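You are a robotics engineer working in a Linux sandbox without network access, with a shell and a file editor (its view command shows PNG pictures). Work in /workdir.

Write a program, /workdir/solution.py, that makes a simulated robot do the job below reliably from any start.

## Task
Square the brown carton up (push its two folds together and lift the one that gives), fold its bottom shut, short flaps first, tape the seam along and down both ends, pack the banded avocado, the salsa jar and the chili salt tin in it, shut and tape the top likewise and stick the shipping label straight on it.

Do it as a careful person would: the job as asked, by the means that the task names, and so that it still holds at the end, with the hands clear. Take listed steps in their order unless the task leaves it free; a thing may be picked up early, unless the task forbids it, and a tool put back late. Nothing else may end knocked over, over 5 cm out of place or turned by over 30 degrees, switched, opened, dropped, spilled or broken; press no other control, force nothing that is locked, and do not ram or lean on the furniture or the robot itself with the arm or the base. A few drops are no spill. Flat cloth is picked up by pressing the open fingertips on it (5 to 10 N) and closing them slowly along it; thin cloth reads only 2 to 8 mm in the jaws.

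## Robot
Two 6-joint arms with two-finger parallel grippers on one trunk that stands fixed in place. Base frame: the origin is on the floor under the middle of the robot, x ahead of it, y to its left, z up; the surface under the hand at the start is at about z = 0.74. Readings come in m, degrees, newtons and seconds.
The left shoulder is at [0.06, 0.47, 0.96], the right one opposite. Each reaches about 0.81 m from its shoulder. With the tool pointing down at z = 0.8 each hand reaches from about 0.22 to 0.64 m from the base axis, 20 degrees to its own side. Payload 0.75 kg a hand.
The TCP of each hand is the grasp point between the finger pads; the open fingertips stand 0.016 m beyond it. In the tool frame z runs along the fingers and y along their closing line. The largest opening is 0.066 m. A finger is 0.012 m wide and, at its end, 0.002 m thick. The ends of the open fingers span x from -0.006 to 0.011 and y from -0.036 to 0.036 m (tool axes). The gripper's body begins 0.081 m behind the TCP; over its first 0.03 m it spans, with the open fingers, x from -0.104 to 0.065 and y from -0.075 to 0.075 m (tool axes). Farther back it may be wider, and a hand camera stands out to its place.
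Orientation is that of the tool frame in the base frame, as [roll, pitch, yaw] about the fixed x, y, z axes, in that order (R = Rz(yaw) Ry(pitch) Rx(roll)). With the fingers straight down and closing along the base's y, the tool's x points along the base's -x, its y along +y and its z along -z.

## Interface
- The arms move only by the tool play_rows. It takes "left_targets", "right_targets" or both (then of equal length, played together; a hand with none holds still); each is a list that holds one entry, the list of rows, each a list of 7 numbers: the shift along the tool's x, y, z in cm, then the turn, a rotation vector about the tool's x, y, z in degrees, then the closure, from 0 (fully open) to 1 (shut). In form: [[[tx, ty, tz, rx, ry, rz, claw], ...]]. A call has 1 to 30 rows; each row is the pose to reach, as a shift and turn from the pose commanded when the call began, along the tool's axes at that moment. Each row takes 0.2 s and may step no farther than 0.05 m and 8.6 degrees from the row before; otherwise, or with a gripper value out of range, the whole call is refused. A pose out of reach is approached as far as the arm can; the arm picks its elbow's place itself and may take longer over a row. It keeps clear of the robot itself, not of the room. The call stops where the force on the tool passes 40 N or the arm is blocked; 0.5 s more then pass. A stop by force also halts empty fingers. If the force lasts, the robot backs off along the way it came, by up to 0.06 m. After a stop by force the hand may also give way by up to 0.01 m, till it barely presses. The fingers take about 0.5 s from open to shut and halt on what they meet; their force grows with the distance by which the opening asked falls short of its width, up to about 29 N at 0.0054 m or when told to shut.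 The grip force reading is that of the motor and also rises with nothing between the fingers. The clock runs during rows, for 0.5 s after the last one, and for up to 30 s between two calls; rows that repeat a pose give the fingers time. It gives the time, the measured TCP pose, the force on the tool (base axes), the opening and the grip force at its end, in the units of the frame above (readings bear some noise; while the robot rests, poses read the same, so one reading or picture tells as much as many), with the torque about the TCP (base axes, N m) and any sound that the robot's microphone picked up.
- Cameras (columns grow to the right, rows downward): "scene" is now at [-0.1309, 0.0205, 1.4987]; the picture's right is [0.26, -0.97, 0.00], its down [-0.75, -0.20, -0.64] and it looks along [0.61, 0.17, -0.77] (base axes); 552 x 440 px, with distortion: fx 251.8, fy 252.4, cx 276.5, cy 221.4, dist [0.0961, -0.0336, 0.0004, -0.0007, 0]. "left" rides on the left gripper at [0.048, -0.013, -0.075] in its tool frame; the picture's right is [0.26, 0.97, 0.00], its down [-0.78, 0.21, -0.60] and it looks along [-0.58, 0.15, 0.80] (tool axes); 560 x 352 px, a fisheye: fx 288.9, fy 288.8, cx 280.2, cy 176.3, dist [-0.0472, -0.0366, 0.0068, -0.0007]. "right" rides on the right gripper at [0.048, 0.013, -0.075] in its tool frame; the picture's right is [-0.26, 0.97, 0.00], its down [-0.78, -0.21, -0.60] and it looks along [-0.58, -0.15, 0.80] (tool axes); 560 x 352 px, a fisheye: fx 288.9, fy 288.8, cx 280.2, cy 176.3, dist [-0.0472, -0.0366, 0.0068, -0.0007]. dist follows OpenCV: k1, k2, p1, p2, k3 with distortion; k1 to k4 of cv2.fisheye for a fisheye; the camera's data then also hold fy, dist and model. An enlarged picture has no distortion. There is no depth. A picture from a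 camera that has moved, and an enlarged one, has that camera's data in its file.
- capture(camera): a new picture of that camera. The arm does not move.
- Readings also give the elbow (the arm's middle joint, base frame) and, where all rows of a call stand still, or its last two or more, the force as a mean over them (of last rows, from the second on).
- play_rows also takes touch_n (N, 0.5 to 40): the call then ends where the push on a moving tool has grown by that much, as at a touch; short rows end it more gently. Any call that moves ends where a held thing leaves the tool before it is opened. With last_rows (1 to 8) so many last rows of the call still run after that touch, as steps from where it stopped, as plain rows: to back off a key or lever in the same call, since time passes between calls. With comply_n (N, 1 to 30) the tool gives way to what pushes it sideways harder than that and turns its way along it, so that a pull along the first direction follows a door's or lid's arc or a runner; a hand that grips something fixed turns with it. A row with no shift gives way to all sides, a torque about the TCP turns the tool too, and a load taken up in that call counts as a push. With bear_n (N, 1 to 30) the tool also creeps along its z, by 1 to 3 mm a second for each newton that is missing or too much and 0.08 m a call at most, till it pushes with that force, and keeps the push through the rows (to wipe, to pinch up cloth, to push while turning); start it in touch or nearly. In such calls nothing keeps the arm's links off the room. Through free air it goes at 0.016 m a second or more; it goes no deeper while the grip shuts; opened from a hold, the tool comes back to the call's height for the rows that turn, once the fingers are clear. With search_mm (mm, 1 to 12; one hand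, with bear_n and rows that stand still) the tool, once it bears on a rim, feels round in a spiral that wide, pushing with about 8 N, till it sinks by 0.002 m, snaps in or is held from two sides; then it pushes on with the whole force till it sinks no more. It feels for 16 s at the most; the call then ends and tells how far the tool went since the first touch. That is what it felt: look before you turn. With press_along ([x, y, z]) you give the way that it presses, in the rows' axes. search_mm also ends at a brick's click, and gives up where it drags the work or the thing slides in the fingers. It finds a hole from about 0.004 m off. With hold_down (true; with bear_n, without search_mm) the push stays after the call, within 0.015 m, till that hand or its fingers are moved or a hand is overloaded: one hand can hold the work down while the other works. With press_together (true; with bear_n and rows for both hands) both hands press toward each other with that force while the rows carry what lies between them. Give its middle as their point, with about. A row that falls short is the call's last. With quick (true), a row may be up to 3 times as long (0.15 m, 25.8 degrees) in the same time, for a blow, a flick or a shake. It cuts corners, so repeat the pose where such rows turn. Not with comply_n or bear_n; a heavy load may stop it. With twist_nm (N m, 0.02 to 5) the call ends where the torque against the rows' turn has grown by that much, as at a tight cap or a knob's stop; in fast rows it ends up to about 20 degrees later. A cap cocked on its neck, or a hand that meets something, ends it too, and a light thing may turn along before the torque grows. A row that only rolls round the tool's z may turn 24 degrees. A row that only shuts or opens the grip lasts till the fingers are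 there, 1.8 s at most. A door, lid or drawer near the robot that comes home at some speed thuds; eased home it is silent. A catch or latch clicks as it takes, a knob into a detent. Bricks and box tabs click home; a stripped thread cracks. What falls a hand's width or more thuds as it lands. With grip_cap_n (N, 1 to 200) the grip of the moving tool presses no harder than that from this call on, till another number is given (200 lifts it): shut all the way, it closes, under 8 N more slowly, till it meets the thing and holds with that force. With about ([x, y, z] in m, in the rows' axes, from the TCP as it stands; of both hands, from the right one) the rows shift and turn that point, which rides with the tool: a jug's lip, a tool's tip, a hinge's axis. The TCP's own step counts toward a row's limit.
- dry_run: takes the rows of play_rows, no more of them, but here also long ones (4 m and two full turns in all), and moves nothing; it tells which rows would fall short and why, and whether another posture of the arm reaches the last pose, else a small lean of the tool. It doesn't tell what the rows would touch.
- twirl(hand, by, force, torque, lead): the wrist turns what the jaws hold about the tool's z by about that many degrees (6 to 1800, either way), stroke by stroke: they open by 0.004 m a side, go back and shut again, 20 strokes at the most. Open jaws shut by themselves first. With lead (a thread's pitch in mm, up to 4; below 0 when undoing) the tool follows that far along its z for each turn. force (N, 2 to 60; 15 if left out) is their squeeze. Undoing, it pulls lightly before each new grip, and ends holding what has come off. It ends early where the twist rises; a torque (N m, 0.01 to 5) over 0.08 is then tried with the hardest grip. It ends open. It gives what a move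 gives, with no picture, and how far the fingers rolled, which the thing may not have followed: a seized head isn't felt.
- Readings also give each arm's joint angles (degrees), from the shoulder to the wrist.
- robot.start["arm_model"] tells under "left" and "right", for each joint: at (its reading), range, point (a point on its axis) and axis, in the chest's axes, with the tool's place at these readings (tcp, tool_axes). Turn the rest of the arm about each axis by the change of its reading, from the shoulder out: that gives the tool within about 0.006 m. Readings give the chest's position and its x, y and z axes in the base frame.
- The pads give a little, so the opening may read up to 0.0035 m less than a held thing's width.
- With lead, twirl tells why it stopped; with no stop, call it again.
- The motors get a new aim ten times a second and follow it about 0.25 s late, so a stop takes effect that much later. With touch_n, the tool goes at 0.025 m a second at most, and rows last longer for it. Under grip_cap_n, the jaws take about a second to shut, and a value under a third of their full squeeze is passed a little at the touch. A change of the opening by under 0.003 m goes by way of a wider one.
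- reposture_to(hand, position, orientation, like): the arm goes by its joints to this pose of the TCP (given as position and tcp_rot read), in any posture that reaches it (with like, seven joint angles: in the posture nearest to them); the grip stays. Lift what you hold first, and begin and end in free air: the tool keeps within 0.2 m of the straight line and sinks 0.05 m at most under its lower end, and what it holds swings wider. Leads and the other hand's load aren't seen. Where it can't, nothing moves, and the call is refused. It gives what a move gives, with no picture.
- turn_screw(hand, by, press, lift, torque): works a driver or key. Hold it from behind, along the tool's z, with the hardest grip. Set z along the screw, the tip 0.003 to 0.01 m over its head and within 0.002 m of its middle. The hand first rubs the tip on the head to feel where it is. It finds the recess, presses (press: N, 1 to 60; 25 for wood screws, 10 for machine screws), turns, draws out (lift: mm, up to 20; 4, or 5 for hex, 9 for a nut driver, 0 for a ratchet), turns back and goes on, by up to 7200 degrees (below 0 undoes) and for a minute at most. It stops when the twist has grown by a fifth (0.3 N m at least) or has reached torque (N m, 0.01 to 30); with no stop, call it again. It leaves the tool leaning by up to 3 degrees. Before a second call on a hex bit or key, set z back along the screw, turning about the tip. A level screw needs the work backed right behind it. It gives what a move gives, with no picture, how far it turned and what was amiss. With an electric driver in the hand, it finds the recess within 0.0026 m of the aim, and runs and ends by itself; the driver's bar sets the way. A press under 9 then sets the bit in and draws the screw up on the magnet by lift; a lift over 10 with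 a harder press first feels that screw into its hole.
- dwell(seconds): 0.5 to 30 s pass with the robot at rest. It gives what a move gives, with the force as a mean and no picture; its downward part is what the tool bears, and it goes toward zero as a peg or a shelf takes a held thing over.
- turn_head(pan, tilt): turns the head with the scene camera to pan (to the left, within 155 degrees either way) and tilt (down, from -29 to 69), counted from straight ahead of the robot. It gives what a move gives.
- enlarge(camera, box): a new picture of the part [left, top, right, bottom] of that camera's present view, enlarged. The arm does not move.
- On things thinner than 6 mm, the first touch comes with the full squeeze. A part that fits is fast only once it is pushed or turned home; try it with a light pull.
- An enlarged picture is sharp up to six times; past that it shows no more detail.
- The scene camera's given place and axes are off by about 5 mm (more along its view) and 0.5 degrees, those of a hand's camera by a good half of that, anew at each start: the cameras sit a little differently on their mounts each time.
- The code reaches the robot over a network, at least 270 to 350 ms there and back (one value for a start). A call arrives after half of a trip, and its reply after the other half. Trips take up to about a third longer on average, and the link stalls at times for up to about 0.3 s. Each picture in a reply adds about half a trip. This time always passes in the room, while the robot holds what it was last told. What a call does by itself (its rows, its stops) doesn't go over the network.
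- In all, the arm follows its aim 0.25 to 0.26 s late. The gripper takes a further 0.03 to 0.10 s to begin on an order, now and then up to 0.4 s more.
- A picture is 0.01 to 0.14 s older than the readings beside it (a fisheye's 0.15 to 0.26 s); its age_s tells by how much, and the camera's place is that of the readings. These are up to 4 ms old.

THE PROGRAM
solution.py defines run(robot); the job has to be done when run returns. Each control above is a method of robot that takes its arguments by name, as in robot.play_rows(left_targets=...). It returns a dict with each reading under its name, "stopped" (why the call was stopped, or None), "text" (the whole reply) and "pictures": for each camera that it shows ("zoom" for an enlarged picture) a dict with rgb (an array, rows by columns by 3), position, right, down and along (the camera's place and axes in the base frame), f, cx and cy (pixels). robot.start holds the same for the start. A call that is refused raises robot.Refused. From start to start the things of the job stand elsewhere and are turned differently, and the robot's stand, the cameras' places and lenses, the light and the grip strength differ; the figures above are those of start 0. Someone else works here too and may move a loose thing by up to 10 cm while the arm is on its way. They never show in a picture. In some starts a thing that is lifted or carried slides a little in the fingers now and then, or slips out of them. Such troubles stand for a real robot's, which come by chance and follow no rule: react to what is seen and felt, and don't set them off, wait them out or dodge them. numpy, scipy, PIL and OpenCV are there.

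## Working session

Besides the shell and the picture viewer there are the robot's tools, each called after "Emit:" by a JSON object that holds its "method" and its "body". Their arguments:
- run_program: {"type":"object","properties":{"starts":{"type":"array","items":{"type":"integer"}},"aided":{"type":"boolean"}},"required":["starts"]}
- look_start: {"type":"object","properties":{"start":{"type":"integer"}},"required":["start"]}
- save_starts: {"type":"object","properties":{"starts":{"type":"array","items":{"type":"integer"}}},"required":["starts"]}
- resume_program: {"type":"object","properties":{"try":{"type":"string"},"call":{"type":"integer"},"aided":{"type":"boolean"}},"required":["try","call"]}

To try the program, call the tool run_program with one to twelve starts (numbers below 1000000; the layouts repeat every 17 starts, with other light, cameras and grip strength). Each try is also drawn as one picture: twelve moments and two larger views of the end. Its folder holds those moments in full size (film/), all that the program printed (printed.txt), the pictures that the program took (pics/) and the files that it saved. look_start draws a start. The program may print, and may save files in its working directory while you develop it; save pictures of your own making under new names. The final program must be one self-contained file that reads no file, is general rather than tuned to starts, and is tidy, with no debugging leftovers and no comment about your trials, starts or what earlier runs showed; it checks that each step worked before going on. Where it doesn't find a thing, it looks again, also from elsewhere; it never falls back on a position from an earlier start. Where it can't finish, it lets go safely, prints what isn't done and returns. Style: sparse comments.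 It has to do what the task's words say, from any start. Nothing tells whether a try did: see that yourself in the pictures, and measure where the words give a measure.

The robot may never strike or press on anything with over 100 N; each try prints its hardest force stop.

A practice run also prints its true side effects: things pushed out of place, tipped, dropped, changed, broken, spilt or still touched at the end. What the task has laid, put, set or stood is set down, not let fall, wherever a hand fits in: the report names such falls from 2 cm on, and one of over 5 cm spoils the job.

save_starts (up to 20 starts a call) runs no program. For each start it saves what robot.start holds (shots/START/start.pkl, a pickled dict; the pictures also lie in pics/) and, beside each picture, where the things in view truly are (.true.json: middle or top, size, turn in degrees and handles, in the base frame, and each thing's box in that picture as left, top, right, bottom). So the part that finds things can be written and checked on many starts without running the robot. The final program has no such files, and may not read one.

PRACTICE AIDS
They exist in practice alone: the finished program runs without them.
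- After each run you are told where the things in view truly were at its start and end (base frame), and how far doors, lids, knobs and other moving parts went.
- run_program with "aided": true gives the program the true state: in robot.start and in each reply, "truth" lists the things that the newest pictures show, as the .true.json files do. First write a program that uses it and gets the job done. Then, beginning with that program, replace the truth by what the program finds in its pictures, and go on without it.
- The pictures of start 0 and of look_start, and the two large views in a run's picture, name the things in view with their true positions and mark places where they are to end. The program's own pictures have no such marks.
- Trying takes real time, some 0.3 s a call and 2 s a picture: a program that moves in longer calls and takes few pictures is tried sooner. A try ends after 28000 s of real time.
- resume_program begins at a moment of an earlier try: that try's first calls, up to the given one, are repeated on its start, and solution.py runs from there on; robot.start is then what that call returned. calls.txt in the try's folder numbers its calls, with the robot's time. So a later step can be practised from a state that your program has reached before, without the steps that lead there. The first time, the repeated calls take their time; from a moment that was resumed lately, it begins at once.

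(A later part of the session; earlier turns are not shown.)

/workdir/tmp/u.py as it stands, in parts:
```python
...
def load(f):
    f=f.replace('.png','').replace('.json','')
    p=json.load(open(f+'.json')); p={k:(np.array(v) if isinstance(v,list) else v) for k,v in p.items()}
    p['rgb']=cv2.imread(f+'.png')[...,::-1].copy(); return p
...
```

```bash
cd /workdir; cat src/a_core.py
```

```text
import cv2
import numpy as np
from scipy.optimize import least_squares
from scipy.spatial.transform import Rotation

X, Y, Z = np.eye(3)
HANDS = ('left', 'right')
TABLE = 0.74
TIP = np.array([0.0038, 0, 0.0163])
JAWS = 0.066


class Failed(Exception):
    pass


# ---------------------------------------------------------------- geometry

def vec(*v):
    return np.array(v, float)


def norm(v):
    return float(np.linalg.norm(v))


def unit(v):
    return np.asarray(v, float) / norm(v)


def turn(rotvec):
    return Rotation.from_rotvec(rotvec, degrees=True).as_matrix()


def rotvec(R):
    return Rotation.from_matrix(R).as_rotvec(degrees=True)


def rz(angle):
    return turn(Z * angle)


def cos(angle):
    return np.cos(np.radians(angle))


def sin(angle):
    return np.sin(np.radians(angle))


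def heading(v):
    return float(np.degrees(np.arctan2(v[1], v[0])))


def wrap(angle, period=360):
    return (angle + period / 2) % period - period / 2


def soft(error, scale):
    """Residuals that count less and less beyond scale."""
    return error / (1 + (error / scale) ** 2) ** 0.25


def tool(azimuth, tilt, roll=0):
    """Fingers lean by tilt from straight down toward azimuth; at roll 0 they close level."""
    return rz(azimuth) @ turn(-Y * tilt) @ np.diag([-1., 1, -1]) @ rz(roll)


def at_tip(point, R, gap=None, push=None):
    return np.asarray(point, float) - R @ TIP, R, gap, push


# ---------------------------------------------------------------- arms

SHOULDER = {'left': vec(0.06, 0.47, 0.96), 'right': vec(0.06, -0.47, 0.96)}
SENSE = {'left': vec(-1, 1, 1, -1, 1, -1), 'right': np.ones(6)}
LOW, HIGH = vec(-175, -104, 2, -175, -105, -175), vec(175, 70, 178, 175, 126, 175)
STIFFNESS, FRICTION = vec(75, 260, 260, 55, 110, 20), vec(0.05, 0.7, 0.5, 0.2, 0.2, 0.15)
UPPER_ARM, FOREARM, HAND = vec(0.05955, 0, 0.3), 0.3, 0.1996
FLANGE = turn(Y * 90)


def forward(hand, q):
    """TCP, tool axes and Jacobian at the joint angles q."""
    q = q * SENSE[hand]
    waist = rz(q[0])
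    fore = waist @ turn(Y * (q[1] + q[2] - 90))
    rolled = fore @ turn(X * q[3])
    bent = rolled @ turn(Y * q[4])
    base = SHOULDER[hand]
    elbow = base + waist @ turn(Y * q[1]) @ UPPER_ARM
    wrist = elbow + fore[:, 0] * FOREARM
    p = wrist + bent[:, 0] * HAND
    axes = np.array([Z, waist[:, 1], waist[:, 1], fore[:, 0], rolled[:, 1], bent[:, 0]])
    arms = p - np.array([base, base, elbow, wrist, wrist, wrist])
    return p, bent @ turn(X * q[5]) @ FLANGE, np.c_[np.cross(axes, arms), axes].T * SENSE[hand]


def inverse(hand, p, R, near=None):
    """Joint angles for a pose (the wrist posture nearest to near), or None beyond reach."""
    d = p - R[:, 2] * HAND - SHOULDER[hand]
    upper, span = norm(UPPER_ARM), norm(d)
    if not 0.05 < span < upper + FOREARM:
        return None
    crank = np.degrees(np.arctan2(UPPER_ARM[0], UPPER_ARM[2]))
    inner = np.degrees(np.arccos((upper ** 2 + FOREARM ** 2 - span ** 2) / (2 * upper * FOREARM)))
    lift = np.degrees(np.arctan2(np.hypot(d[0], d[1]), d[2])
                      - np.arccos((upper ** 2 + span ** 2 - FOREARM ** 2) / (2 * upper * span)))
    arm = [heading(d), lift - crank, 180 - inner + crank]
    M = (rz(arm[0]) @ turn(Y * (arm[1] + arm[2] - 90))).T @ R @ FLANGE.T
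    a, b, c = np.degrees([np.arctan2(M[1, 0], -M[2, 0]), np.arccos(np.clip(M[0, 0], -1, 1)),
                          np.arctan2(M[0, 1], M[0, 2])])
    ways = [vec(*arm, a, b, c) * SENSE[hand], vec(*arm, wrap(a + 180), -b, wrap(c + 180)) * SENSE[hand]]
    return ways[0] if near is None else min(ways, key=lambda q: np.abs(q - near).sum())


def in_range(q, margin=0):
    return q is not None and (q > LOW + margin).all() and (q < HIGH - margin).all()


def sag_torque(hand, q):
    """Joint torques of that part of the arm's weight which its motors leave uncompensated."""
    p, R, J = forward(hand, q)
    waist, wrist = rz(q[0] * SENSE[hand][0]), p - R[:, 2] * HAND
    elbow = SHOULDER[hand] + waist @ turn(Y * q[1]) @ UPPER_ARM
    pivots = np.array([SHOULDER[hand]] * 2 + [elbow] + [wrist] * 3)
    masses = ((0.46, 0.6 * elbow + 0.4 * SHOULDER[hand], 2), (0.42, 0.62 * wrist + 0.38 * elbow, 3),
              (0.48, wrist + R[:, 2] * 0.11, 6))
    return sum(9.81 * m * (np.cross(c - pivots, Z) * J[3:].T).sum(1) * (np.arange(6) < n) for m, c, n in masses)


class Arm:
    """Where an arm is wanted (goal, jaws, push) and what its soft joints have to be told for that."""

    def __init__(self, hand):
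        self.hand, self.offset, self.drag, self.trim = hand, np.zeros(6), np.zeros(6), np.zeros(6)
        self.push, self.load, self.lever = np.zeros(3), (0, np.zeros(3)), TIP
        self.goal = self.command = self.jaws = self.q = self.aim = None

    def told(self, q, push):
        p, R, J = forward(self.hand, q)
        weight = Z * 9.81 * self.load[0]
        wrench = np.r_[push + weight, np.cross(R @ self.lever, push) + np.cross(R @ self.load[1], weight)]
        aim = q + np.degrees((J.T @ wrench + sag_torque(self.hand, q)) / STIFFNESS) + self.trim
        if self.aim is not None:
            self.drag = np.clip(self.drag + 12 * (aim - self.aim), -FRICTION, FRICTION)
        self.q, self.aim = q, aim
        return aim + self.drag - self.offset


class Rig:
    """The two arms in true coordinates."""

    def __init__(self, robot):
        self.robot, self.reply = robot, robot.start
        self.arms = {h: Arm(h) for h in HANDS}
        for h, arm in self.arms.items():
            self.adopt(h)
            arm.jaws = self.gap(h)

    def call(self, name, **args):
        reply = getattr(self.robot, name)(**args)
        if 'left_position' in reply:
            self.reply = reply
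        return reply

    def reading(self, hand):
        R = Rotation.from_euler('xyz', self.reply[hand + '_tcp_rot'], degrees=True).as_matrix()
        return np.array(self.reply[hand + '_position']), R

    def joints(self, hand):
        coarse = np.delete(np.array(self.reply[hand + '_joint angles'], float), 2)
        p, R, J = forward(hand, coarse)
        seen_p, seen_R = self.reading(hand)
        error = np.r_[seen_p - p, np.radians(rotvec(seen_R @ R.T)) * 0.05]
        J = J * vec(1, 1, 1, 0.05, 0.05, 0.05)[:, None]
        return coarse + np.degrees(np.linalg.solve(J.T @ J + 1e-2 * np.eye(6), J.T @ error))

    def pose(self, hand):
        return forward(hand, self.joints(hand) + self.arms[hand].offset)[:2]

    def tip(self, hand):
        p, R = self.pose(hand)
        return p + R @ TIP

    def goal(self, hand):
        return self.arms[hand].goal

    def force(self, hand):
        return np.array(self.reply[hand + '_contact_force'])

    def gap(self, hand):
        return self.reply[hand + '_finger_gap']

    def adopt(self, hand):
        """After a stop the robot holds the measured pose as its command."""
        arm = self.arms[hand]
        arm.command, arm.goal, arm.push = self.reading(hand), self.pose(hand), np.zeros(3)
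        arm.q, arm.aim, arm.drag = self.joints(hand) + arm.offset, None, np.zeros(6)

    def reposture(self, hand, p, R, like=None):
        arm, q = self.arms[hand], inverse(hand, p, R, like)
        if not in_range(q):
            raise Failed(f'the {hand} hand cannot reach {np.round(p, 2)}')
        arm.trim, arm.push = np.zeros(6), np.zeros(3)
        q = arm.told(q, arm.push)
        arm.command, arm.goal = forward(hand, q)[:2], (np.array(p, float), R)
        angles = Rotation.from_matrix(arm.command[1]).as_euler('xyz', degrees=True)
        if self.call('reposture_to', hand=hand, position=arm.command[0].tolist(), orientation=angles.tolist(),
                     like=np.insert(q, 2, 0).tolist())['stopped']:
            self.adopt(hand)
            raise Failed(f'the {hand} arm was stopped on its way')

    def play(self, rows, **options):
        """Plays rows of (TCP, axes, jaw gap, push) per hand; tells whether all of them ran."""
        for h in rows:
            for p, R, *_ in rows[h]:
                if inverse(h, p, R) is None:
                    raise Failed(f'the {h} hand cannot reach {np.round(p, 2)}')
        for first in range(0, len(next(iter(rows.values()))), 30):
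            args = {}
            for h in rows:
                arm, targets = self.arms[h], []
                p0, R0 = arm.command
                for p, R, arm.jaws, arm.push in rows[h][first:first + 30]:
                    arm.goal = p, R
                    arm.command = p, R = forward(h, arm.told(inverse(h, p, R, arm.q), arm.push))[:2]
                    targets.append([*(R0.T @ (p - p0) * 100).tolist(), *rotvec(R0.T @ R).tolist(),
                                    float(np.clip(1 - arm.jaws / JAWS, 0, 1))])
                args[h + '_targets'] = [targets]
            reply = self.call('play_rows', **args, **options)
            if reply['stopped'] or 'out of reach' in reply['text'] or 'now the measured' in reply['text']:
                for h in rows:
                    self.adopt(h)
                return False
        return True

    def move(self, step=0.025, swing=6, rows=1, **args):
        """Straight moves through waypoints (TCP, axes, gap, push) per hand; None keeps a part as it is."""
        ways = {h: args.pop(h) for h in HANDS if h in args}
        ways = {h: w if isinstance(w, list) else [w] for h, w in ways.items()}
        now = {h: (*self.goal(h), self.arms[h].jaws, self.arms[h].push) for h in ways}
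        path = {h: [] for h in ways}
        for k in range(max(map(len, ways.values()))):
            then, n = {}, rows
            for h, way in ways.items():
                given = (*(way[k] if k < len(way) else ()), None, None, None, None)
                then[h] = [old if new is None else new for old, new in zip(now[h], given)]
                n = max(n, np.ceil(norm(then[h][0] - now[h][0]) / step), np.ceil(norm(then[h][3] - now[h][3]) / 5),
                        np.ceil(norm(rotvec(now[h][1].T @ then[h][1])) / swing))
            for h in ways:
                (p0, R0, g0, f0), (p1, R1, g1, f1) = now[h], then[h]
                for t in np.arange(1, n + 1) / n:
                    path[h].append((p0 + t * (p1 - p0), R0 @ turn(t * rotvec(R0.T @ R1)),
                                    g0 + t * (g1 - g0), f0 + t * (f1 - f0)))
            now = then
        return self.play(path, **args)

    def shift(self, hand, by, **options):
        return self.move(**{hand: (self.goal(hand)[0] + by,)}, **options)

    def settle(self, *hands, tolerance=0.0015):
        """Trims the commands until hands that are in free air stand at their goals."""
        for _ in range(3):
            off = [h for h in hands if norm(self.goal(h)[0] - self.pose(h)[0]) > tolerance]
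            for h in off:
                arm = self.arms[h]
                arm.trim += 0.8 * (arm.q - self.joints(h) - arm.offset)
            if not off or not self.move(**{h: () for h in off}):
                break

    def bear(self, hand, force, way=-Z, rows=8, **options):
        """Creeps along way until the hand presses with that force; the goal becomes the place of the touch."""
        arm = self.arms[hand]
        self.move(**{hand: ()}, rows=rows, bear_n=force, press_along=(arm.command[1].T @ way).tolist(), **options)
        p = arm.goal[0] + way * ((self.pose(hand)[0] - arm.goal[0]) @ way)
        arm.goal, arm.push = (p, arm.goal[1]), way * force
        told = forward(hand, arm.told(inverse(hand, *arm.goal, arm.q), arm.push))[0]
        arm.command = arm.command[0] + way * ((told - arm.command[0]) @ way), arm.command[1]
```

```bash
cd /workdir; cat src/b_camera.py src/c_calib.py src/dev.py; cat mk.sh show.sh last.sh
```

```text
# ---------------------------------------------------------------- pictures

class View:
    def __init__(self, picture, correction=np.zeros(6)):
        self.data, self.rgb = picture, picture['rgb'].astype(np.float32)
        self.f, self.centre = picture['f'], vec(picture['cx'], picture['cy'])
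        self.size = vec(*picture['rgb'].shape[1::-1])
        self.correct(correction)

    def correct(self, correction):
        d = self.data
        self.axes = turn(correction[:3]) @ np.c_[d['right'], d['down'], d['along']]
        self.origin = np.array(d['position']) + correction[3:]

    def project(self, points):
        """Pixels of points; lens distortion is left out, since only enlarged pictures are measured."""
        v = (np.asarray(points) - self.origin) @ self.axes
        return self.centre + self.f * v[..., :2] / v[..., 2:]

    def ray(self, pixels):
        xy = (np.asarray(pixels, float) - self.centre) / self.f
        return np.concatenate([xy, np.ones_like(xy[..., :1])], -1) @ self.axes.T

    def lift(self, pixels, height):
        d = self.ray(pixels)
        return self.origin + d * (height - self.origin[2]) / d[..., 2:]

    def metres_per_pixel(self, point):
        return (point - self.origin) @ self.axes[:, 2] / self.f


def sample(image, pixels):
    flat = np.asarray(pixels, np.float32).reshape(1, -1, 2)
    parts = [cv2.remap(image, flat[:, i:i + 30000], None, cv2.INTER_LINEAR, borderMode=cv2.BORDER_REPLICATE)[0]
             for i in range(0, flat.shape[1], 30000)]
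    return np.concatenate(parts).reshape(*np.shape(pixels)[:-1], *image.shape[2:])


class Eye:
    """The head camera, with the error of its mount taken out."""

    def __init__(self, rig):
        self.rig, self.correction = rig, np.zeros(6)
        rig.call('turn_head', pan=-10, tilt=48)
        self.whole = rig.call('capture', camera='scene')['pictures']['scene']

    def look(self, point, radius):
        w = self.whole
        v = (point - w['position']) @ np.c_[w['right'], w['down'], w['along']]
        xy = v[:2] / v[2]
        r2 = xy @ xy
        middle = vec(w['cx'], w['cy']) + w['f'] * xy * (1 + w['dist'][0] * r2 + w['dist'][1] * r2 ** 2)
        size = vec(*w['rgb'].shape[1::-1])
        half = np.minimum(size / size[1] * radius * w['f'] / v[2], size / 2)
        middle = np.clip(middle, half, size - half)
        box = [int(round(c)) for c in (*(middle - half), *(middle + half))]
        return View(self.rig.call('enlarge', camera='scene', box=box)['pictures']['zoom'], self.correction)


# ---------------------------------------------------------------- calibration

PARK = {'left': (vec(0.25, 0.45, 1.04), tool(0, 0)), 'right': (vec(0.25, -0.48, 1.04), tool(0, 0))}
SHOW_POSES = {
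    'left': [(0.26, 0.14, 0.92, 160, 45, -160), (0.38, -0.08, 0.90, -110, 50, 0), (0.23, -0.12, 1.05, -110, 60, 0),
             (0.25, -0.21, 0.98, -110, 70, -90), (0.23, -0.17, 1.07, -110, 100, -160),
             (0.39, -0.15, 0.92, -90, 85, -130), (0.29, 0.14, 0.89, -90, 50, -110), (0.24, 0.14, 0.96, -130, 80, -120)],
    'right': [(0.29, -0.28, 0.87, 160, 35, 30), (0.39, -0.29, 0.88, 140, 35, 10), (0.22, -0.20, 1.03, 80, 55, -40),
              (0.22, 0.04, 1.01, 160, 80, 10), (0.26, 0.14, 0.95, 130, 55, 100), (0.31, 0.14, 0.90, 120, 60, 120),
              (0.32, -0.25, 0.94, 140, 75, 130), (0.39, -0.26, 0.93, 70, 75, 120)]}
FINGER_END = np.array([(x, y, 16.3) for x in (-1.5, 9.1) for y in (0.3, 1.1)]
                      + [(x, y, -12) for x in (-11.6, 13.6) for y in (2.7, 14.4)]) / 1000


def finger_ends(gap):
    """Corners of the ends of both fingers in tool axes, the four at the tip first."""
    return (FINGER_END + Y * gap / 2) * vec([1, 1, 1], [1, -1, 1])[:, None]


def finger_outline(view, p, R, gap):
    """Points of the fingers' outline in tool axes, with their outward normals in the picture."""
    points, normals = [], []
    for corners in finger_ends(gap):
        uv = view.project(p + corners @ R.T)
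        hull = cv2.convexHull(uv.astype(np.float32), returnPoints=False)[:, 0]
        for a, b in zip(hull, np.roll(hull, -1)):
            length = norm(uv[b] - uv[a])
            if min(a, b) < 4 and length > 4:
                n = vec(uv[b, 1] - uv[a, 1], uv[a, 0] - uv[b, 0]) / length
                for t in np.linspace(0.15, 0.85, 5 if length > 15 else 2):
                    points.append(corners[a] + t * (corners[b] - corners[a]))
                    normals.append(n * np.sign(n @ (uv[a] - uv.mean(0))))
    return np.array(points), np.array(normals)


class Sighting:
    """One picture of a hand's open fingers."""

    def __init__(self, hand, q, gap, view):
        self.hand, self.q, self.gap, self.view = hand, q, gap, view
        warm = np.log(view.rgb[..., 0] - 0.5 * view.rgb[..., 2] + 30)
        self.image = cv2.GaussianBlur(warm, (0, 0), 1.2)
        self.points = self.normals = self.found = None

    def pixels(self, x):
        self.view.correct(x[12:])
        p, R, _ = forward(self.hand, self.q + (x[:6] if self.hand == 'left' else x[6:12]))
        return self.view.project(p + self.points @ R.T)

    def search(self, x, reach, each):
        """Finds the outline within reach (m) of where x puts it, as a whole or point by point."""
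        self.view.correct(x[12:])
        p, R, _ = forward(self.hand, self.q + (x[:6] if self.hand == 'left' else x[6:12]))
        self.points, self.normals = finger_outline(self.view, p, R, self.gap)
        self.scale = self.view.metres_per_pixel(p)
        uv, n, span = self.pixels(x), self.normals, reach / self.scale
        if each:
            tried = uv + np.arange(-span, span, 0.25)[:, None, None] * n
            rise = sample(self.image, tried + 1.5 * n) - sample(self.image, tried - 1.5 * n)
            self.found, self.weight = tried[rise.argmax(0), np.arange(len(uv))], rise.max(0) > 0.2
        else:
            grid = np.arange(-span, span, 2)
            tried = uv + np.stack(np.meshgrid(grid, grid), -1).reshape(-1, 1, 2)
            rise = np.clip(sample(self.image, tried + 5 * n) - sample(self.image, tried - 5 * n), -0.6, 0.6)
            self.found, self.weight = tried[rise.mean(1).argmax()], np.full(len(uv), 1.0)

    def errors(self, x):
        return ((self.pixels(x) - self.found) * self.normals).sum(1) * self.scale * 1000 * self.weight


def fit_offsets(sightings):
    """Joint offsets of both arms and the camera's correction that explain the sightings."""
    spread = np.r_[[1, 1, 1, 2.5, 2.5, 2.5] * 2, [0.4] * 3, [0.004] * 3]
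    x = np.zeros(18)
    for reach, each in ((0.04, False), (0.012, False), (0.004, True), (0.003, True)):
        for s in sightings:
            s.search(x, reach, each)
        x = least_squares(lambda x: np.concatenate([0.2 * soft(s.errors(x), 1.5) for s in sightings] + [x / spread]),
                          x, x_scale=spread, ftol=1e-4).x
    agree = np.concatenate([(np.abs(s.errors(x)) < 1.5) & s.weight for s in sightings])
    return x, agree.mean()


def calibrate(rig, eye):
    sightings = []
    for hand in HANDS:
        for *p, azimuth, tilt, roll in SHOW_POSES[hand]:
            try:
                rig.reposture(hand, vec(*p), tool(azimuth, tilt, roll))
            except rig.robot.Refused:
                continue
            sightings.append(Sighting(hand, rig.joints(hand), rig.gap(hand), eye.look(rig.tip(hand), 0.075)))
        rig.reposture(hand, *PARK[hand])
    x, agreement = fit_offsets(sightings)
    if agreement < 0.5:
        raise Failed('the fingers were not seen well enough to guide the arms')
    rig.arms['left'].offset, rig.arms['right'].offset, eye.correction = np.split(x, 3)
    for hand in HANDS:
        rig.move(**{hand: PARK[hand]})


# ================= development only
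import pickle, os, copy
np.set_printoptions(precision=4,suppress=True,linewidth=170)
LOG=open('log.txt','w') if os.environ.get('OFFLINE') is None else None
def fm(v,n=0,k=1): return '('+','.join('%.*f'%(n,x*k) for x in v)+')'
def mm(v): return fm(v,0,1000)
def log(*a): print(*a,file=LOG,flush=True)
TRUTH={}; SNAP=[]; MEM={}; NCALL=[0]
_call=Rig.call
def call(self,name,**args):
    r=_call(self,name,**args); NCALL[0]+=1
    if 'truth' in r: TRUTH.clear(); TRUTH.update({t['name']:t for t in r['truth']})
    t=[l[:220] for l in r['text'].split('\n') if l.strip() and not l.startswith(('left_','right_','time','chest','head','right joints','left joints')) and 'truth' not in l]
    if t and name not in('enlarge','capture'): log('   #%d'%NCALL[0],*t[:3])
    if 'left_position' in r: pickle.dump((name,args,{k:v for k,v in r.items() if k not in('pictures',)},{h:(a.q,a.aim,a.drag,a.trim,a.push,a.offset) for h,a in self.arms.items()}),open('hist.pkl','ab'))
    return r
Rig.call=call
def mark(name,rig,eye,*more):
    "state for resuming after the call just made"
    st={k:v for k,v in rig.__dict__.items() if k!='robot'}; st['reply']={k:v for k,v in rig.reply.items() if k!='pictures'}; st['arms']={h:dict(a.__dict__) for h,a in rig.arms.items()}
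    pickle.dump((st,eye.correction,eye.whole,[{k:v for k,v in m.__dict__.items() if k not in('rig','eye')} for m in more],NCALL[0],dict(TRUTH)),open('mark_%s.pkl'%name,'wb'))
    log('MARK',name,'call',NCALL[0],'t',rig.reply['time_s'])
def resume(robot,run,name):
    st,corr,whole,more,n,T=pickle.load(open('/workdir/runs/%s/mark_%s.pkl'%(run,name),'rb'))
    rig=Rig.__new__(Rig); A={h:Arm(h) for h in HANDS}
    for h in HANDS: A[h].__dict__.update(st['arms'][h])
    rig.robot=robot; rig.__dict__.update(st); rig.arms=A; eye=Eye.__new__(Eye); eye.rig=rig; eye.correction=corr; eye.whole=whole; NCALL[0]=n; TRUTH.update(T)
    return rig,eye,more
def tr(n): return TRUTH.get(n)
def angles():
    s=''
    for n,t in TRUTH.items():
        if n=='brown carton': s='C%s y%.0f t%.0f'%(mm(t['centre']),t['yaw'],t['tilt'])+s
        elif n.endswith('wall'):
            if 'w=' not in s: s+=' w=%.0f'%(180-t['now'] if 'back' in n else t['now'])
        elif n.endswith('flap') and abs(t['now'])>1.5: s+=' %s%s=%.0f'%(n.split()[2][0].replace('b','k'),n.split()[3][0],t['now'])
    return s
def brief(rig,tag='',hands=HANDS):
    log(tag,*[h[0]+mm(rig.tip(h))+'e'+mm(rig.pose(h)[0]-rig.goal(h)[0])+'F'+fm(rig.force(h)) for h in hands],angles())
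def away(rig):
    rig.call('turn_head',pan=-100,tilt=-25); rig.call('capture',camera='scene')
def shot(eye,name,p,r=0.15):
    v=eye.look(np.array(p,float),r); cv2.imwrite('s_%s.png'%name,(255*(v.rgb[...,::-1]/255)**.75).astype(np.uint8)); return v
def handshot(rig,h,name):
    p=rig.call('capture',camera=h)['pictures'][h]; cv2.imwrite('s_%s.png'%name,p['rgb'][...,::-1]); return p
def begin(robot):
    rig=Rig(robot)
    for h in HANDS: rig.reposture(h,*PARK[h])
    eye=Eye(rig); calibrate(rig,eye); log([a.offset.round(1) for a in rig.arms.values()],eye.correction); eye.look(vec(.42,-.12,.76),.5); mark('cal',rig,eye); return rig,eye
def guntrue(R0):
    t=tr('red tape gun'); c=vec(*t['centre']); h=vec(*t['handles'][0])-c
    def f(v):
        R=turn(v)@R0
        return np.r_[(R@vec(-0.093,-0.0175,0)-h)*1000,np.degrees(np.arccos(R[2,2]))-t['tilt'],v*.05]
    return c,turn(least_squares(f,np.zeros(3)).x)@R0
#!/bin/bash
cd /workdir; cat src/[a-z]_*.py src/dev.py "$@" > solution.py; cat src/[a-z]_*.py src/dev.py > tmp/sol.py; python3 -m py_compile solution.py
#!/bin/bash
# show.sh [cols] [scale] : log + montage of s_*.png of newest run
d=$(./last.sh); echo $d; cat $d/log.txt | cut -c1-230 | tail -${N:-60}; tail -5 $d/printed.txt | cut -c1-300
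ls $d/s_*.png >/dev/null 2>&1 && python3 tmp/mont2.py ${1:-3} ${2:-0.8} $(ls -tr $d/s_*.png | sort)
#!/bin/bash
ls -d /workdir/runs/* | tail -1
```

```bash
cd /workdir; cat dev/t.py dev/gun0.py; cat tmp/mont2.py; for s in 0 4 8; do cat runs/030_start$s/log.txt | cut -c1-200; done; ls runs/030_start4 runs/030_start4/pics | head -60; nproc; free -g
```

```text
def run(robot):
    rig=Rig(robot)
    for h in HANDS: rig.reposture(h,*PARK[h])
    eye=Eye(rig); global fit_offsets
    f=fit_offsets; K=[]
    def ff(S):
        K.append([(s.hand,s.q,s.gap,s.view.data) for s in S]); x,a=f(S); log(x.round(3),a); return x,1
    fit_offsets=ff
    calibrate(rig,eye); V=[]; T={}
    for p,w in(((0.42,-0.15,0.76),0.5),((0.40,-0.2,0.74),0.24),((0.42,0.12,0.76),0.22),((0.43,-0.5,0.76),0.24)):
        V.append(eye.look(vec(*p),w).data); T.update(TRUTH)
    pickle.dump((K[0],T,V,eye.whole,eye.correction),open('D.pkl','wb')); TRUTH.update(T)
    mark('cal',rig,eye)
    rig.call('turn_head',pan=150,tilt=-28); rig.call('capture',camera='scene')
GRIP=vec(-0.052,-0.0175,-0.001); ROLLER=vec(0.1415,-0.0505,0); HOLD=[tool(0,40)]
def gunR(az,phi):
    m=rz(az)[:,0]; return np.c_[-Z,-m,np.cross(Z,m)]@rz(-phi)
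def gunP(P,RG): return (np.array(P)+RG@(GRIP-ROLLER),RG@HOLD[0])
def gunlog(rig,tag):
    p,R=rig.pose('right'); RG=R@HOLD[0].T; x=()
    if tr('red tape gun'):
        c,Rt=guntrue(RG); x=('true',mm(c+Rt@ROLLER),'dR',fm(rotvec(RG.T@Rt)),'grip',mm(Rt.T@(p-c)))
    log(tag,'roller',mm(p+RG@(ROLLER-GRIP)),'F',fm(rig.force('right')),'gap %.1f'%(rig.gap('right')*1000),*x,angles())
def roller(rig): p,R=rig.goal['right']; return p+R@HOLD[0].T@(ROLLER-GRIP)
def extra(rig):
    t=[l[:200] for l in rig.reply['text'].split('\n') if not l.startswith(('left_','right_','time','chest','head','right joints','left joints')) and 'truth' not in l]
    if t: log('    ',t[:4])
import sys,cv2,numpy as np,os
c=int(sys.argv[1]); k=float(sys.argv[2]); ims=[]
for f in sys.argv[3:]:
    im=cv2.imread(f); s=k*min(552/im.shape[1],443/im.shape[0]); im=cv2.resize(im,None,fx=s,fy=s,interpolation=cv2.INTER_AREA)
    o=np.zeros((int(443*k)+1,int(552*k)+1,3),np.uint8); o[:im.shape[0],:im.shape[1]]=im
    cv2.putText(o,os.path.basename(f)[2:-4],(4,16),0,.55,(0,255,255),2); ims.append(o)
c=min(c,len(ims))
while len(ims)%c: ims.append(ims[0]*0)
cv2.imwrite('/workdir/tmp/m.png',np.vstack([np.hstack(ims[i:i+c]) for i in range(0,len(ims),c)]))
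[-0.433 -0.208 -0.459  1.517 -0.824  1.986  0.517  0.039 -0.597 -1.563 -0.095 -2.437  0.016  0.041 -0.066 -0.003  0.002 -0.   ] 0.9134396355353075
MARK cal call 44 t 59.8
[ 0.36   0.262 -0.414 -0.822  1.763 -0.518  1.317  0.244  0.153 -3.828  1.213 -1.671  0.097  0.261  0.283 -0.004 -0.002 -0.001] 0.8227272727272728
MARK cal call 44 t 55.2
[-1.062 -0.602  0.255  2.46   1.051 -1.794  1.212 -0.42   0.175 -2.224 -0.294  0.24   0.095 -0.465  0.125  0.006 -0.001 -0.007] 0.9419642857142857
MARK cal call 44 t 57.1
runs/030_start4:
D.pkl
calls.txt
film
film.png
hist.pkl
log.txt
mark_cal.pkl
pics
printed.txt
solution.py

runs/030_start4/pics:
000_left.json
000_left.png
000_right.json
000_right.png
000_scene.json
000_scene.png
005_scene.json
005_scene.png
007_zoom.json
007_zoom.png
010_zoom.json
010_zoom.png
012_zoom.json
012_zoom.png
014_zoom.json
014_zoom.png
017_zoom.json
017_zoom.png
019_zoom.json
019_zoom.png
021_zoom.json
021_zoom.png
024_zoom.json
024_zoom.png
028_zoom.json
028_zoom.png
030_zoom.json
030_zoom.png
033_zoom.json
033_zoom.png
035_zoom.json
035_zoom.png
038_zoom.json
038_zoom.png
040_zoom.json
040_zoom.png
042_zoom.json
042_zoom.png
045_zoom.json
045_zoom.png
050_zoom.json
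050_zoom.png
051_zoom.json
051_zoom.png
052_zoom.json
052_zoom.png
053_zoom.json
2
               total        used        free      shared  buff/cache   available
Mem:               3           0           3           0           0           3
Swap:              0           0           0
```

View /workdir/start0/pics/000_scene.png

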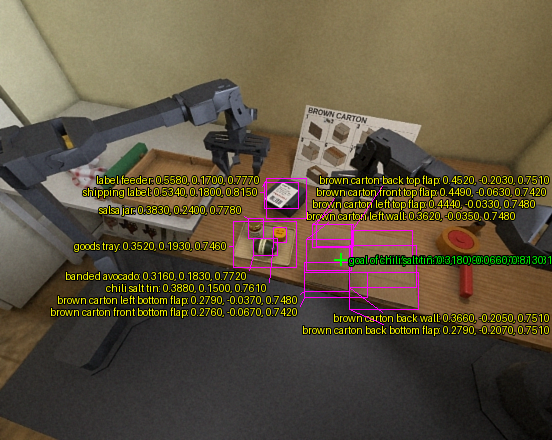

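```bash
cd /workdir; cat > tmp/ov.py <<'E'
import pickle,cv2,numpy as np,sys
ims=[]
for s in range(9):
    S,T,V,w,c=pickle.load(open(f'runs/030_start{s}/D.pkl','rb'))
    im=V[0]['rgb'][...,::-1].copy(); print(im.shape) if s==0 else 0
    im=cv2.resize(im,(520,415),interpolation=cv2.INTER_AREA); cv2.putText(im,str(s),(5,20),0,.7,(0,255,255),2); ims.append(im)
cv2.imwrite('tmp/m.png',np.vstack([np.hstack(ims[i:i+3]) for i in (0,3,6)]))
for k,t in T.items(): print(k,{a:b for a,b in t.items() if a not in('name',)})
E
python3 tmp/ov.py | cut -c1-330; cat runs/030_start4/printed.txt | cut -c1-600 | head -20
```

```text
(443, 552, 3)
brown carton {'centre': [0.441, -0.145, 0.742], 'size': [0.2, 0.101, 0.004], 'yaw': -91.0, 'tilt': 0, 'foot_top_z': [0.74, 0.743]}
banded avocado {'centre': [0.367, 0.048, 0.772], 'size': [0.083, 0.054, 0.054], 'yaw': -15.0, 'tilt': 0, 'foot_top_z': [0.745, 0.799]}
brown carton inside {'top': [0.397, -0.145, 0.813], 'size': [0.188, 0.128], 'yaw': -91.0}
salsa jar {'centre': [0.335, 0.129, 0.778], 'size': [0.052, 0.052, 0.066], 'yaw': -15.0, 'tilt': 0, 'foot_top_z': [0.745, 0.811]}
chili salt tin {'centre': [0.422, 0.105, 0.761], 'size': [0.048, 0.048, 0.032], 'yaw': -15.0, 'tilt': 0, 'foot_top_z': [0.745, 0.777]}
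shipping label {'centre': [0.56, 0.082, 0.815], 'size': [0.076, 0.114, 0.0], 'yaw': -93.0, 'tilt': 0, 'foot_top_z': [0.814, 0.816]}
red tape gun {'centre': [0.465, -0.489, 0.769], 'size': [0.307, 0.125, 0.058], 'yaw': 8.0, 'tilt': 0, 'foot_top_z': [0.74, 0.798], 'handles': [[0.375, -0.519, 0.769]]}
brown carton back bottom flap {'centre': [0.354, -0.284, 0.751], 'handles': [[0.326, -0.316, 0.751]], 'moves': 'turns', 'axis': [-0.01, -1.0, 0.0], 'pivot': [0.389, -0.284, 0.751], 'now': 0.0, 'shut_open': [90.0, 0.0]}
brown carton back wall {'centre': [0.44, -0.285, 0.751], 'moves': 'turns', 'axis': [-1.0, 0.01, 0.0], 'pivot': [0.439, -0.385, 0.749], 'now': 178.0, 'shut_open': [90.0, 0.0]}
linen caddy {'centre': [0.537, 0.57, 0.764], 'size': [0.326, 0.31, 0.048], 'yaw': -90.0, 'tilt': 0, 'foot_top_z': [0.74, 0.787]}
brown carton back top flap {'centre': [0.526, -0.286, 0.751], 'handles': [[0.553, -0.286, 0.751]], 'moves': 'turns', 'axis': [0.01, 1.0, 0.0], 'pivot': [0.491, -0.285, 0.751], 'now': 0.0, 'shut_open': [90.0, 0.0]}
brown carton right bottom flap {'centre': [0.357, -0.314, 0.744], 'handles': [[0.33, -0.291, 0.743]], 'moves': 'turns', 'axis': [0.01, 1.0, -0.03], 'pivot': [0.393, -0.315, 0.744], 'now': -0.0, 'shut_open': [90.0, 0.0]}
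```

View /workdir/tmp/m.png

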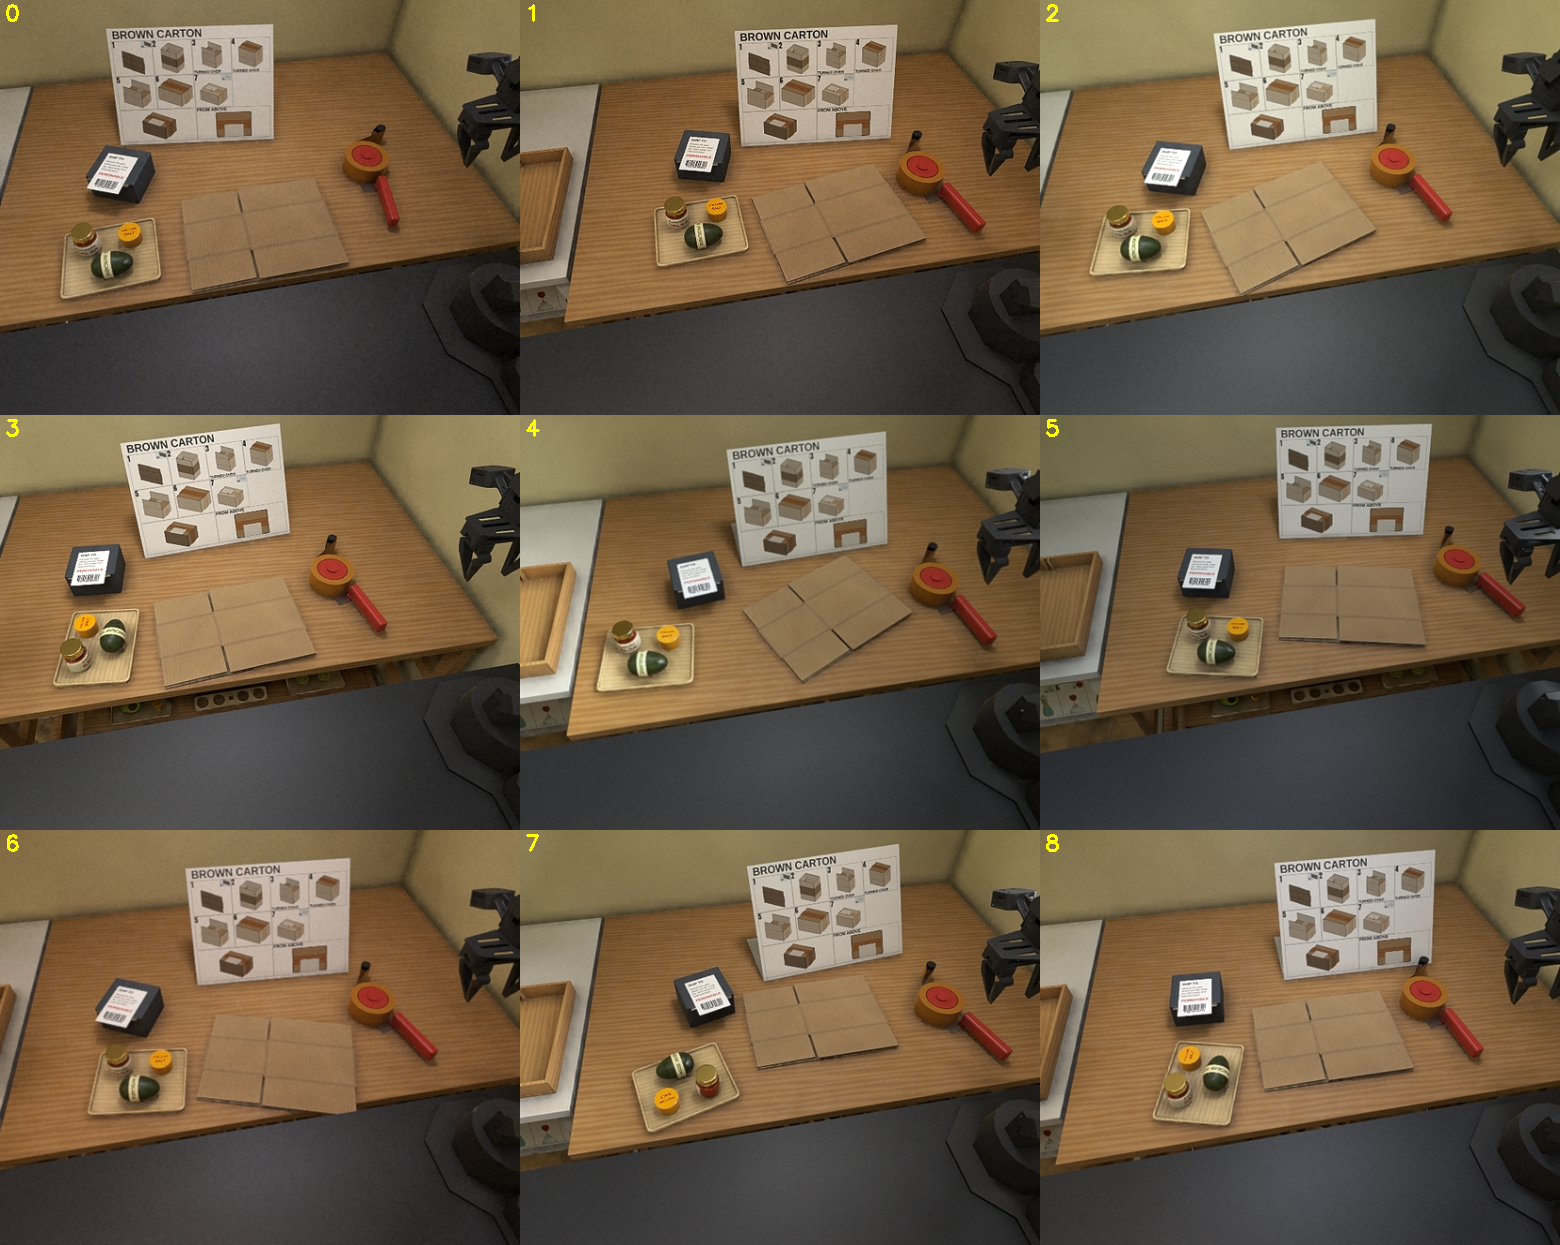

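```bash
cd /workdir; cat tmp/lay.py; python3 tmp/lay.py; ls shots; grep -n "" runs/016_start4/solution.py | tail -42 | cut -c1-220; cat runs/016_start4/log.txt | cut -c1-200
```

```text
import json,glob,cv2,numpy as np,sys
sys.path.insert(0,'dev')
from lib0 import Rz
S=330
def px(p): return (int((0.42-p[1])*S),int((0.86-p[0])*S))
ims=[]
for s in range(17):
    T={}
    for f in glob.glob(f'shots/{s}/pics/*.true.json'):
        for t in json.load(open(f))['things']: T[t['name']]=t
    im=np.full((int(.72*S),int(1.2*S),3),255,np.uint8)
    def box(c,sz,yaw,col,off=(0,0)):
        R=Rz(yaw)[:2,:2]; P=[np.array(c[:2])+R@(np.array([a*sz[0]/2,b*sz[1]/2])+off) for a,b in((1,1),(1,-1),(-1,-1),(-1,1))]
        cv2.polylines(im,[np.array([px(p) for p in P])],True,col,1)
    for x in np.arange(.2,.85,.1): cv2.line(im,px((x,1)),px((x,-1)),(235,235,235))
    for y in np.arange(-.7,.45,.1): cv2.line(im,px((0,y)),px((1,y)),(235,235,235) if abs(y)>.01 else (190,190,190))
    for sy in(.47,-.47): cv2.circle(im,px((.06,sy)),int(.59*S),(200,230,200))
    for n,t in T.items():
        if n=='brown carton': box(t['centre'],(.34,.24),t['yaw'],(0,90,160),(.07,0)); box(t['centre'],(.14,.101),t['yaw'],(0,90,160),(-.03,0))
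        elif 'carton' in n and 'size' not in t or 'inside' in n: continue
        elif 'gun' in n:
            R=Rz(t['yaw'])[:2,:2]; c=np.array(t['centre'][:2])
            cv2.circle(im,px(c+R@[.0335,.0075]),int(.055*S),(0,0,220)); cv2.circle(im,px(c+R@[.1415,-.0505]),int(.012*S),(0,0,0)); box(c,(.12,.022),t['yaw'],(0,0,220),(-.093,-.0175))
        elif 'size' in t: box(t['centre'],t['size'],t['yaw'],(0,140,0) if 'avo' in n else (200,0,0) if 'jar' in n else (80,80,80))
    cv2.putText(im,str(s),(5,18),0,.6,(0,0,0)); cv2.rectangle(im,(0,0),(im.shape[1]-1,im.shape[0]-1),(0,0,0))
    ims.append(im)
while len(ims)%4: ims.append(ims[0]*0)
cv2.imwrite('tmp/lay.png',np.vstack([np.hstack(ims[i:i+4]) for i in range(0,len(ims),4)]))
print(T.keys())
dict_keys(['brown carton', 'banded avocado', 'brown carton inside', 'salsa jar', 'chili salt tin', 'shipping label', 'brown carton left wall', 'brown carton left bottom flap', 'goods tray', 'brown carton left top flap', 'brown carton front bottom flap', 'brown carton front top flap', 'brown carton back wall', 'label feeder', 'brown carton back bottom flap', 'brown carton back top flap'])
0
1
10
11
12
13
14
15
16
2
3
4
5
6
7
8
9
162:def touch(g,h,d,dist,f=4):
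163:    g.go(**{h:(g.cmd[h][0]+unit(d)*dist,None)},v=0.003,touch_n=f)
164:    return g.pose(h)[0]
165:def bear(g,h,f,d=(0,0,-1),n=8,hold=False):
166:    r=g.go(**{h:(None,None)},n=n,bear_n=f,press_along=[*map(float,g.cmd[h][1].T@unit(d))],**({'hold_down':True} if hold else {}))
167:    return r
168:def rel(g,h,d,**kw): return g.go(**{h:(g.cmd[h][0]+np.array(d,float),None)},**kw)
169:def rise(g,h,z,n=6):
170:    for i in range(n):
171:        e=z-g.pose(h)[0][2]
172:        if abs(e)<0.001: break
173:        rel(g,h,[0,0,e],n=2)
174:def away(g):
175:    g.take(g.robot.turn_head(pan=100,tilt=-20)); g.snap('scene')
176:def tipzoom(g,h,w=0.03):
177:    p=g.snap(h); P,R=g.pose(h); return g.zoom(p,P+R[:,2]*0.016,w,h)
178:def run(robot):
179:    g=Rig(robot)
180:    g.take(robot.turn_head(pan=-15,tilt=50))
181:    for k,(gl,gr) in enumerate(((3.5,11),(3.5,14),(0,12.5),(6,12.5))):
182:        sync(g,'left',[0.36,0.0,0.85],tool(-65,38,-90)); sync(g,'right',[0.48,-0.42,0.87],tool(115,35,90))
183:        p=g.snap('scene'); g.r['truth']=g.last['truth']
184:        C=tr(g.r,'brown carton'); c=A(*C['centre']); u=Rz(C['yaw'])[:,0]; c[2]=0
185:        RL,RR=tool(C['yaw'],38,-90),tool(C['yaw']+180,35,90)
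186:        a,b=c-0.1*u,c+0.24*u
187:        g.go(left=tip(a-0.02*u+Z_*0.79,RL,1-gl/66),right=tip(b+0.018*u+Z_*0.79,RR,1-gr/66))
188:        g.go(left=tip(a-0.02*u+Z_*0.752,RL),right=tip(b+0.018*u+Z_*0.752,RR),v=0.01)
189:        bear(g,'right',3); bear(g,'left',20,hold=True); brief(g,'down')
190:        for i in range(14):
191:            p0=g.pose('right')[0]; c0=A(*tr(g.r,'brown carton')['centre'])
192:            rel(g,'right',-0.008*u,n=2)
193:            if (c-c0)@u>0.004 and (p0-g.pose('right')[0])@u<0.003: break
194:        brief(g,'in'); g.show('')
195:        if k==0: tipzoom(g,'left'); tipzoom(g,'right'); g.snap('scene')
196:        rel(g,'right',-0.012*u,n=2); brief(g,'push')
197:        for i in range(3):
198:            rel(g,'right',0.009*Z_-0.003*u,v=0.004); brief(g,'lift')
199:        if wall(g.r)<4: rel(g,'right',-0.012*u,n=2); brief(g,'push')
200:        if wall(g.r)>6: g.zoom(p,c+0.07*u+0.78*Z_,0.27); break
201:        rel(g,'right',0.04*u-0.02*Z_,v=0.01)
202:        g.go(left=(g.cmd['left'][0]-0.02*u+0.06*Z_,None),right=(g.cmd['right'][0]+0.0*u+0.08*Z_,None),v=0.02)
203:    away(g)
down l(366,-84,760)F(-11,19,21) r(528,-442,761)F(-10,2,6) w 2.0 C(421,-201,742) -65.0 0
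in l(367,-84,760)F(-11,18,23) r(514,-421,762)F(17,-12,2) w 2.0 C(414,-183,742) -66.0 0
 l p(367,-84,760) dp(1,-1,-5) dR(-1,-0,0) F(-11,18,23) g2.8/0
 r p(514,-421,762) dp(8,-36,-4) dR(-1,-0,-4) F(17,-12,2) g10.5/0
push l(367,-84,760)F(-10,19,23) r(513,-420,762)F(19,-15,4) w 2.0 C(413,-182,742) -66.0 0
lift l(367,-84,760)F(-8,16,22) r(509,-421,763)F(19,-17,-4) w 2.0 C(412,-183,742) -67.0 0
lift l(367,-84,760)F(-7,13,21) r(508,-421,770)F(17,-18,-5) w 5.2 C(412,-183,742) -67.0 0
lift l(367,-84,760)F(-6,13,21) r(507,-420,779)F(16,-17,-4) w 8.8 C(412,-183,742) -67.0 0
```

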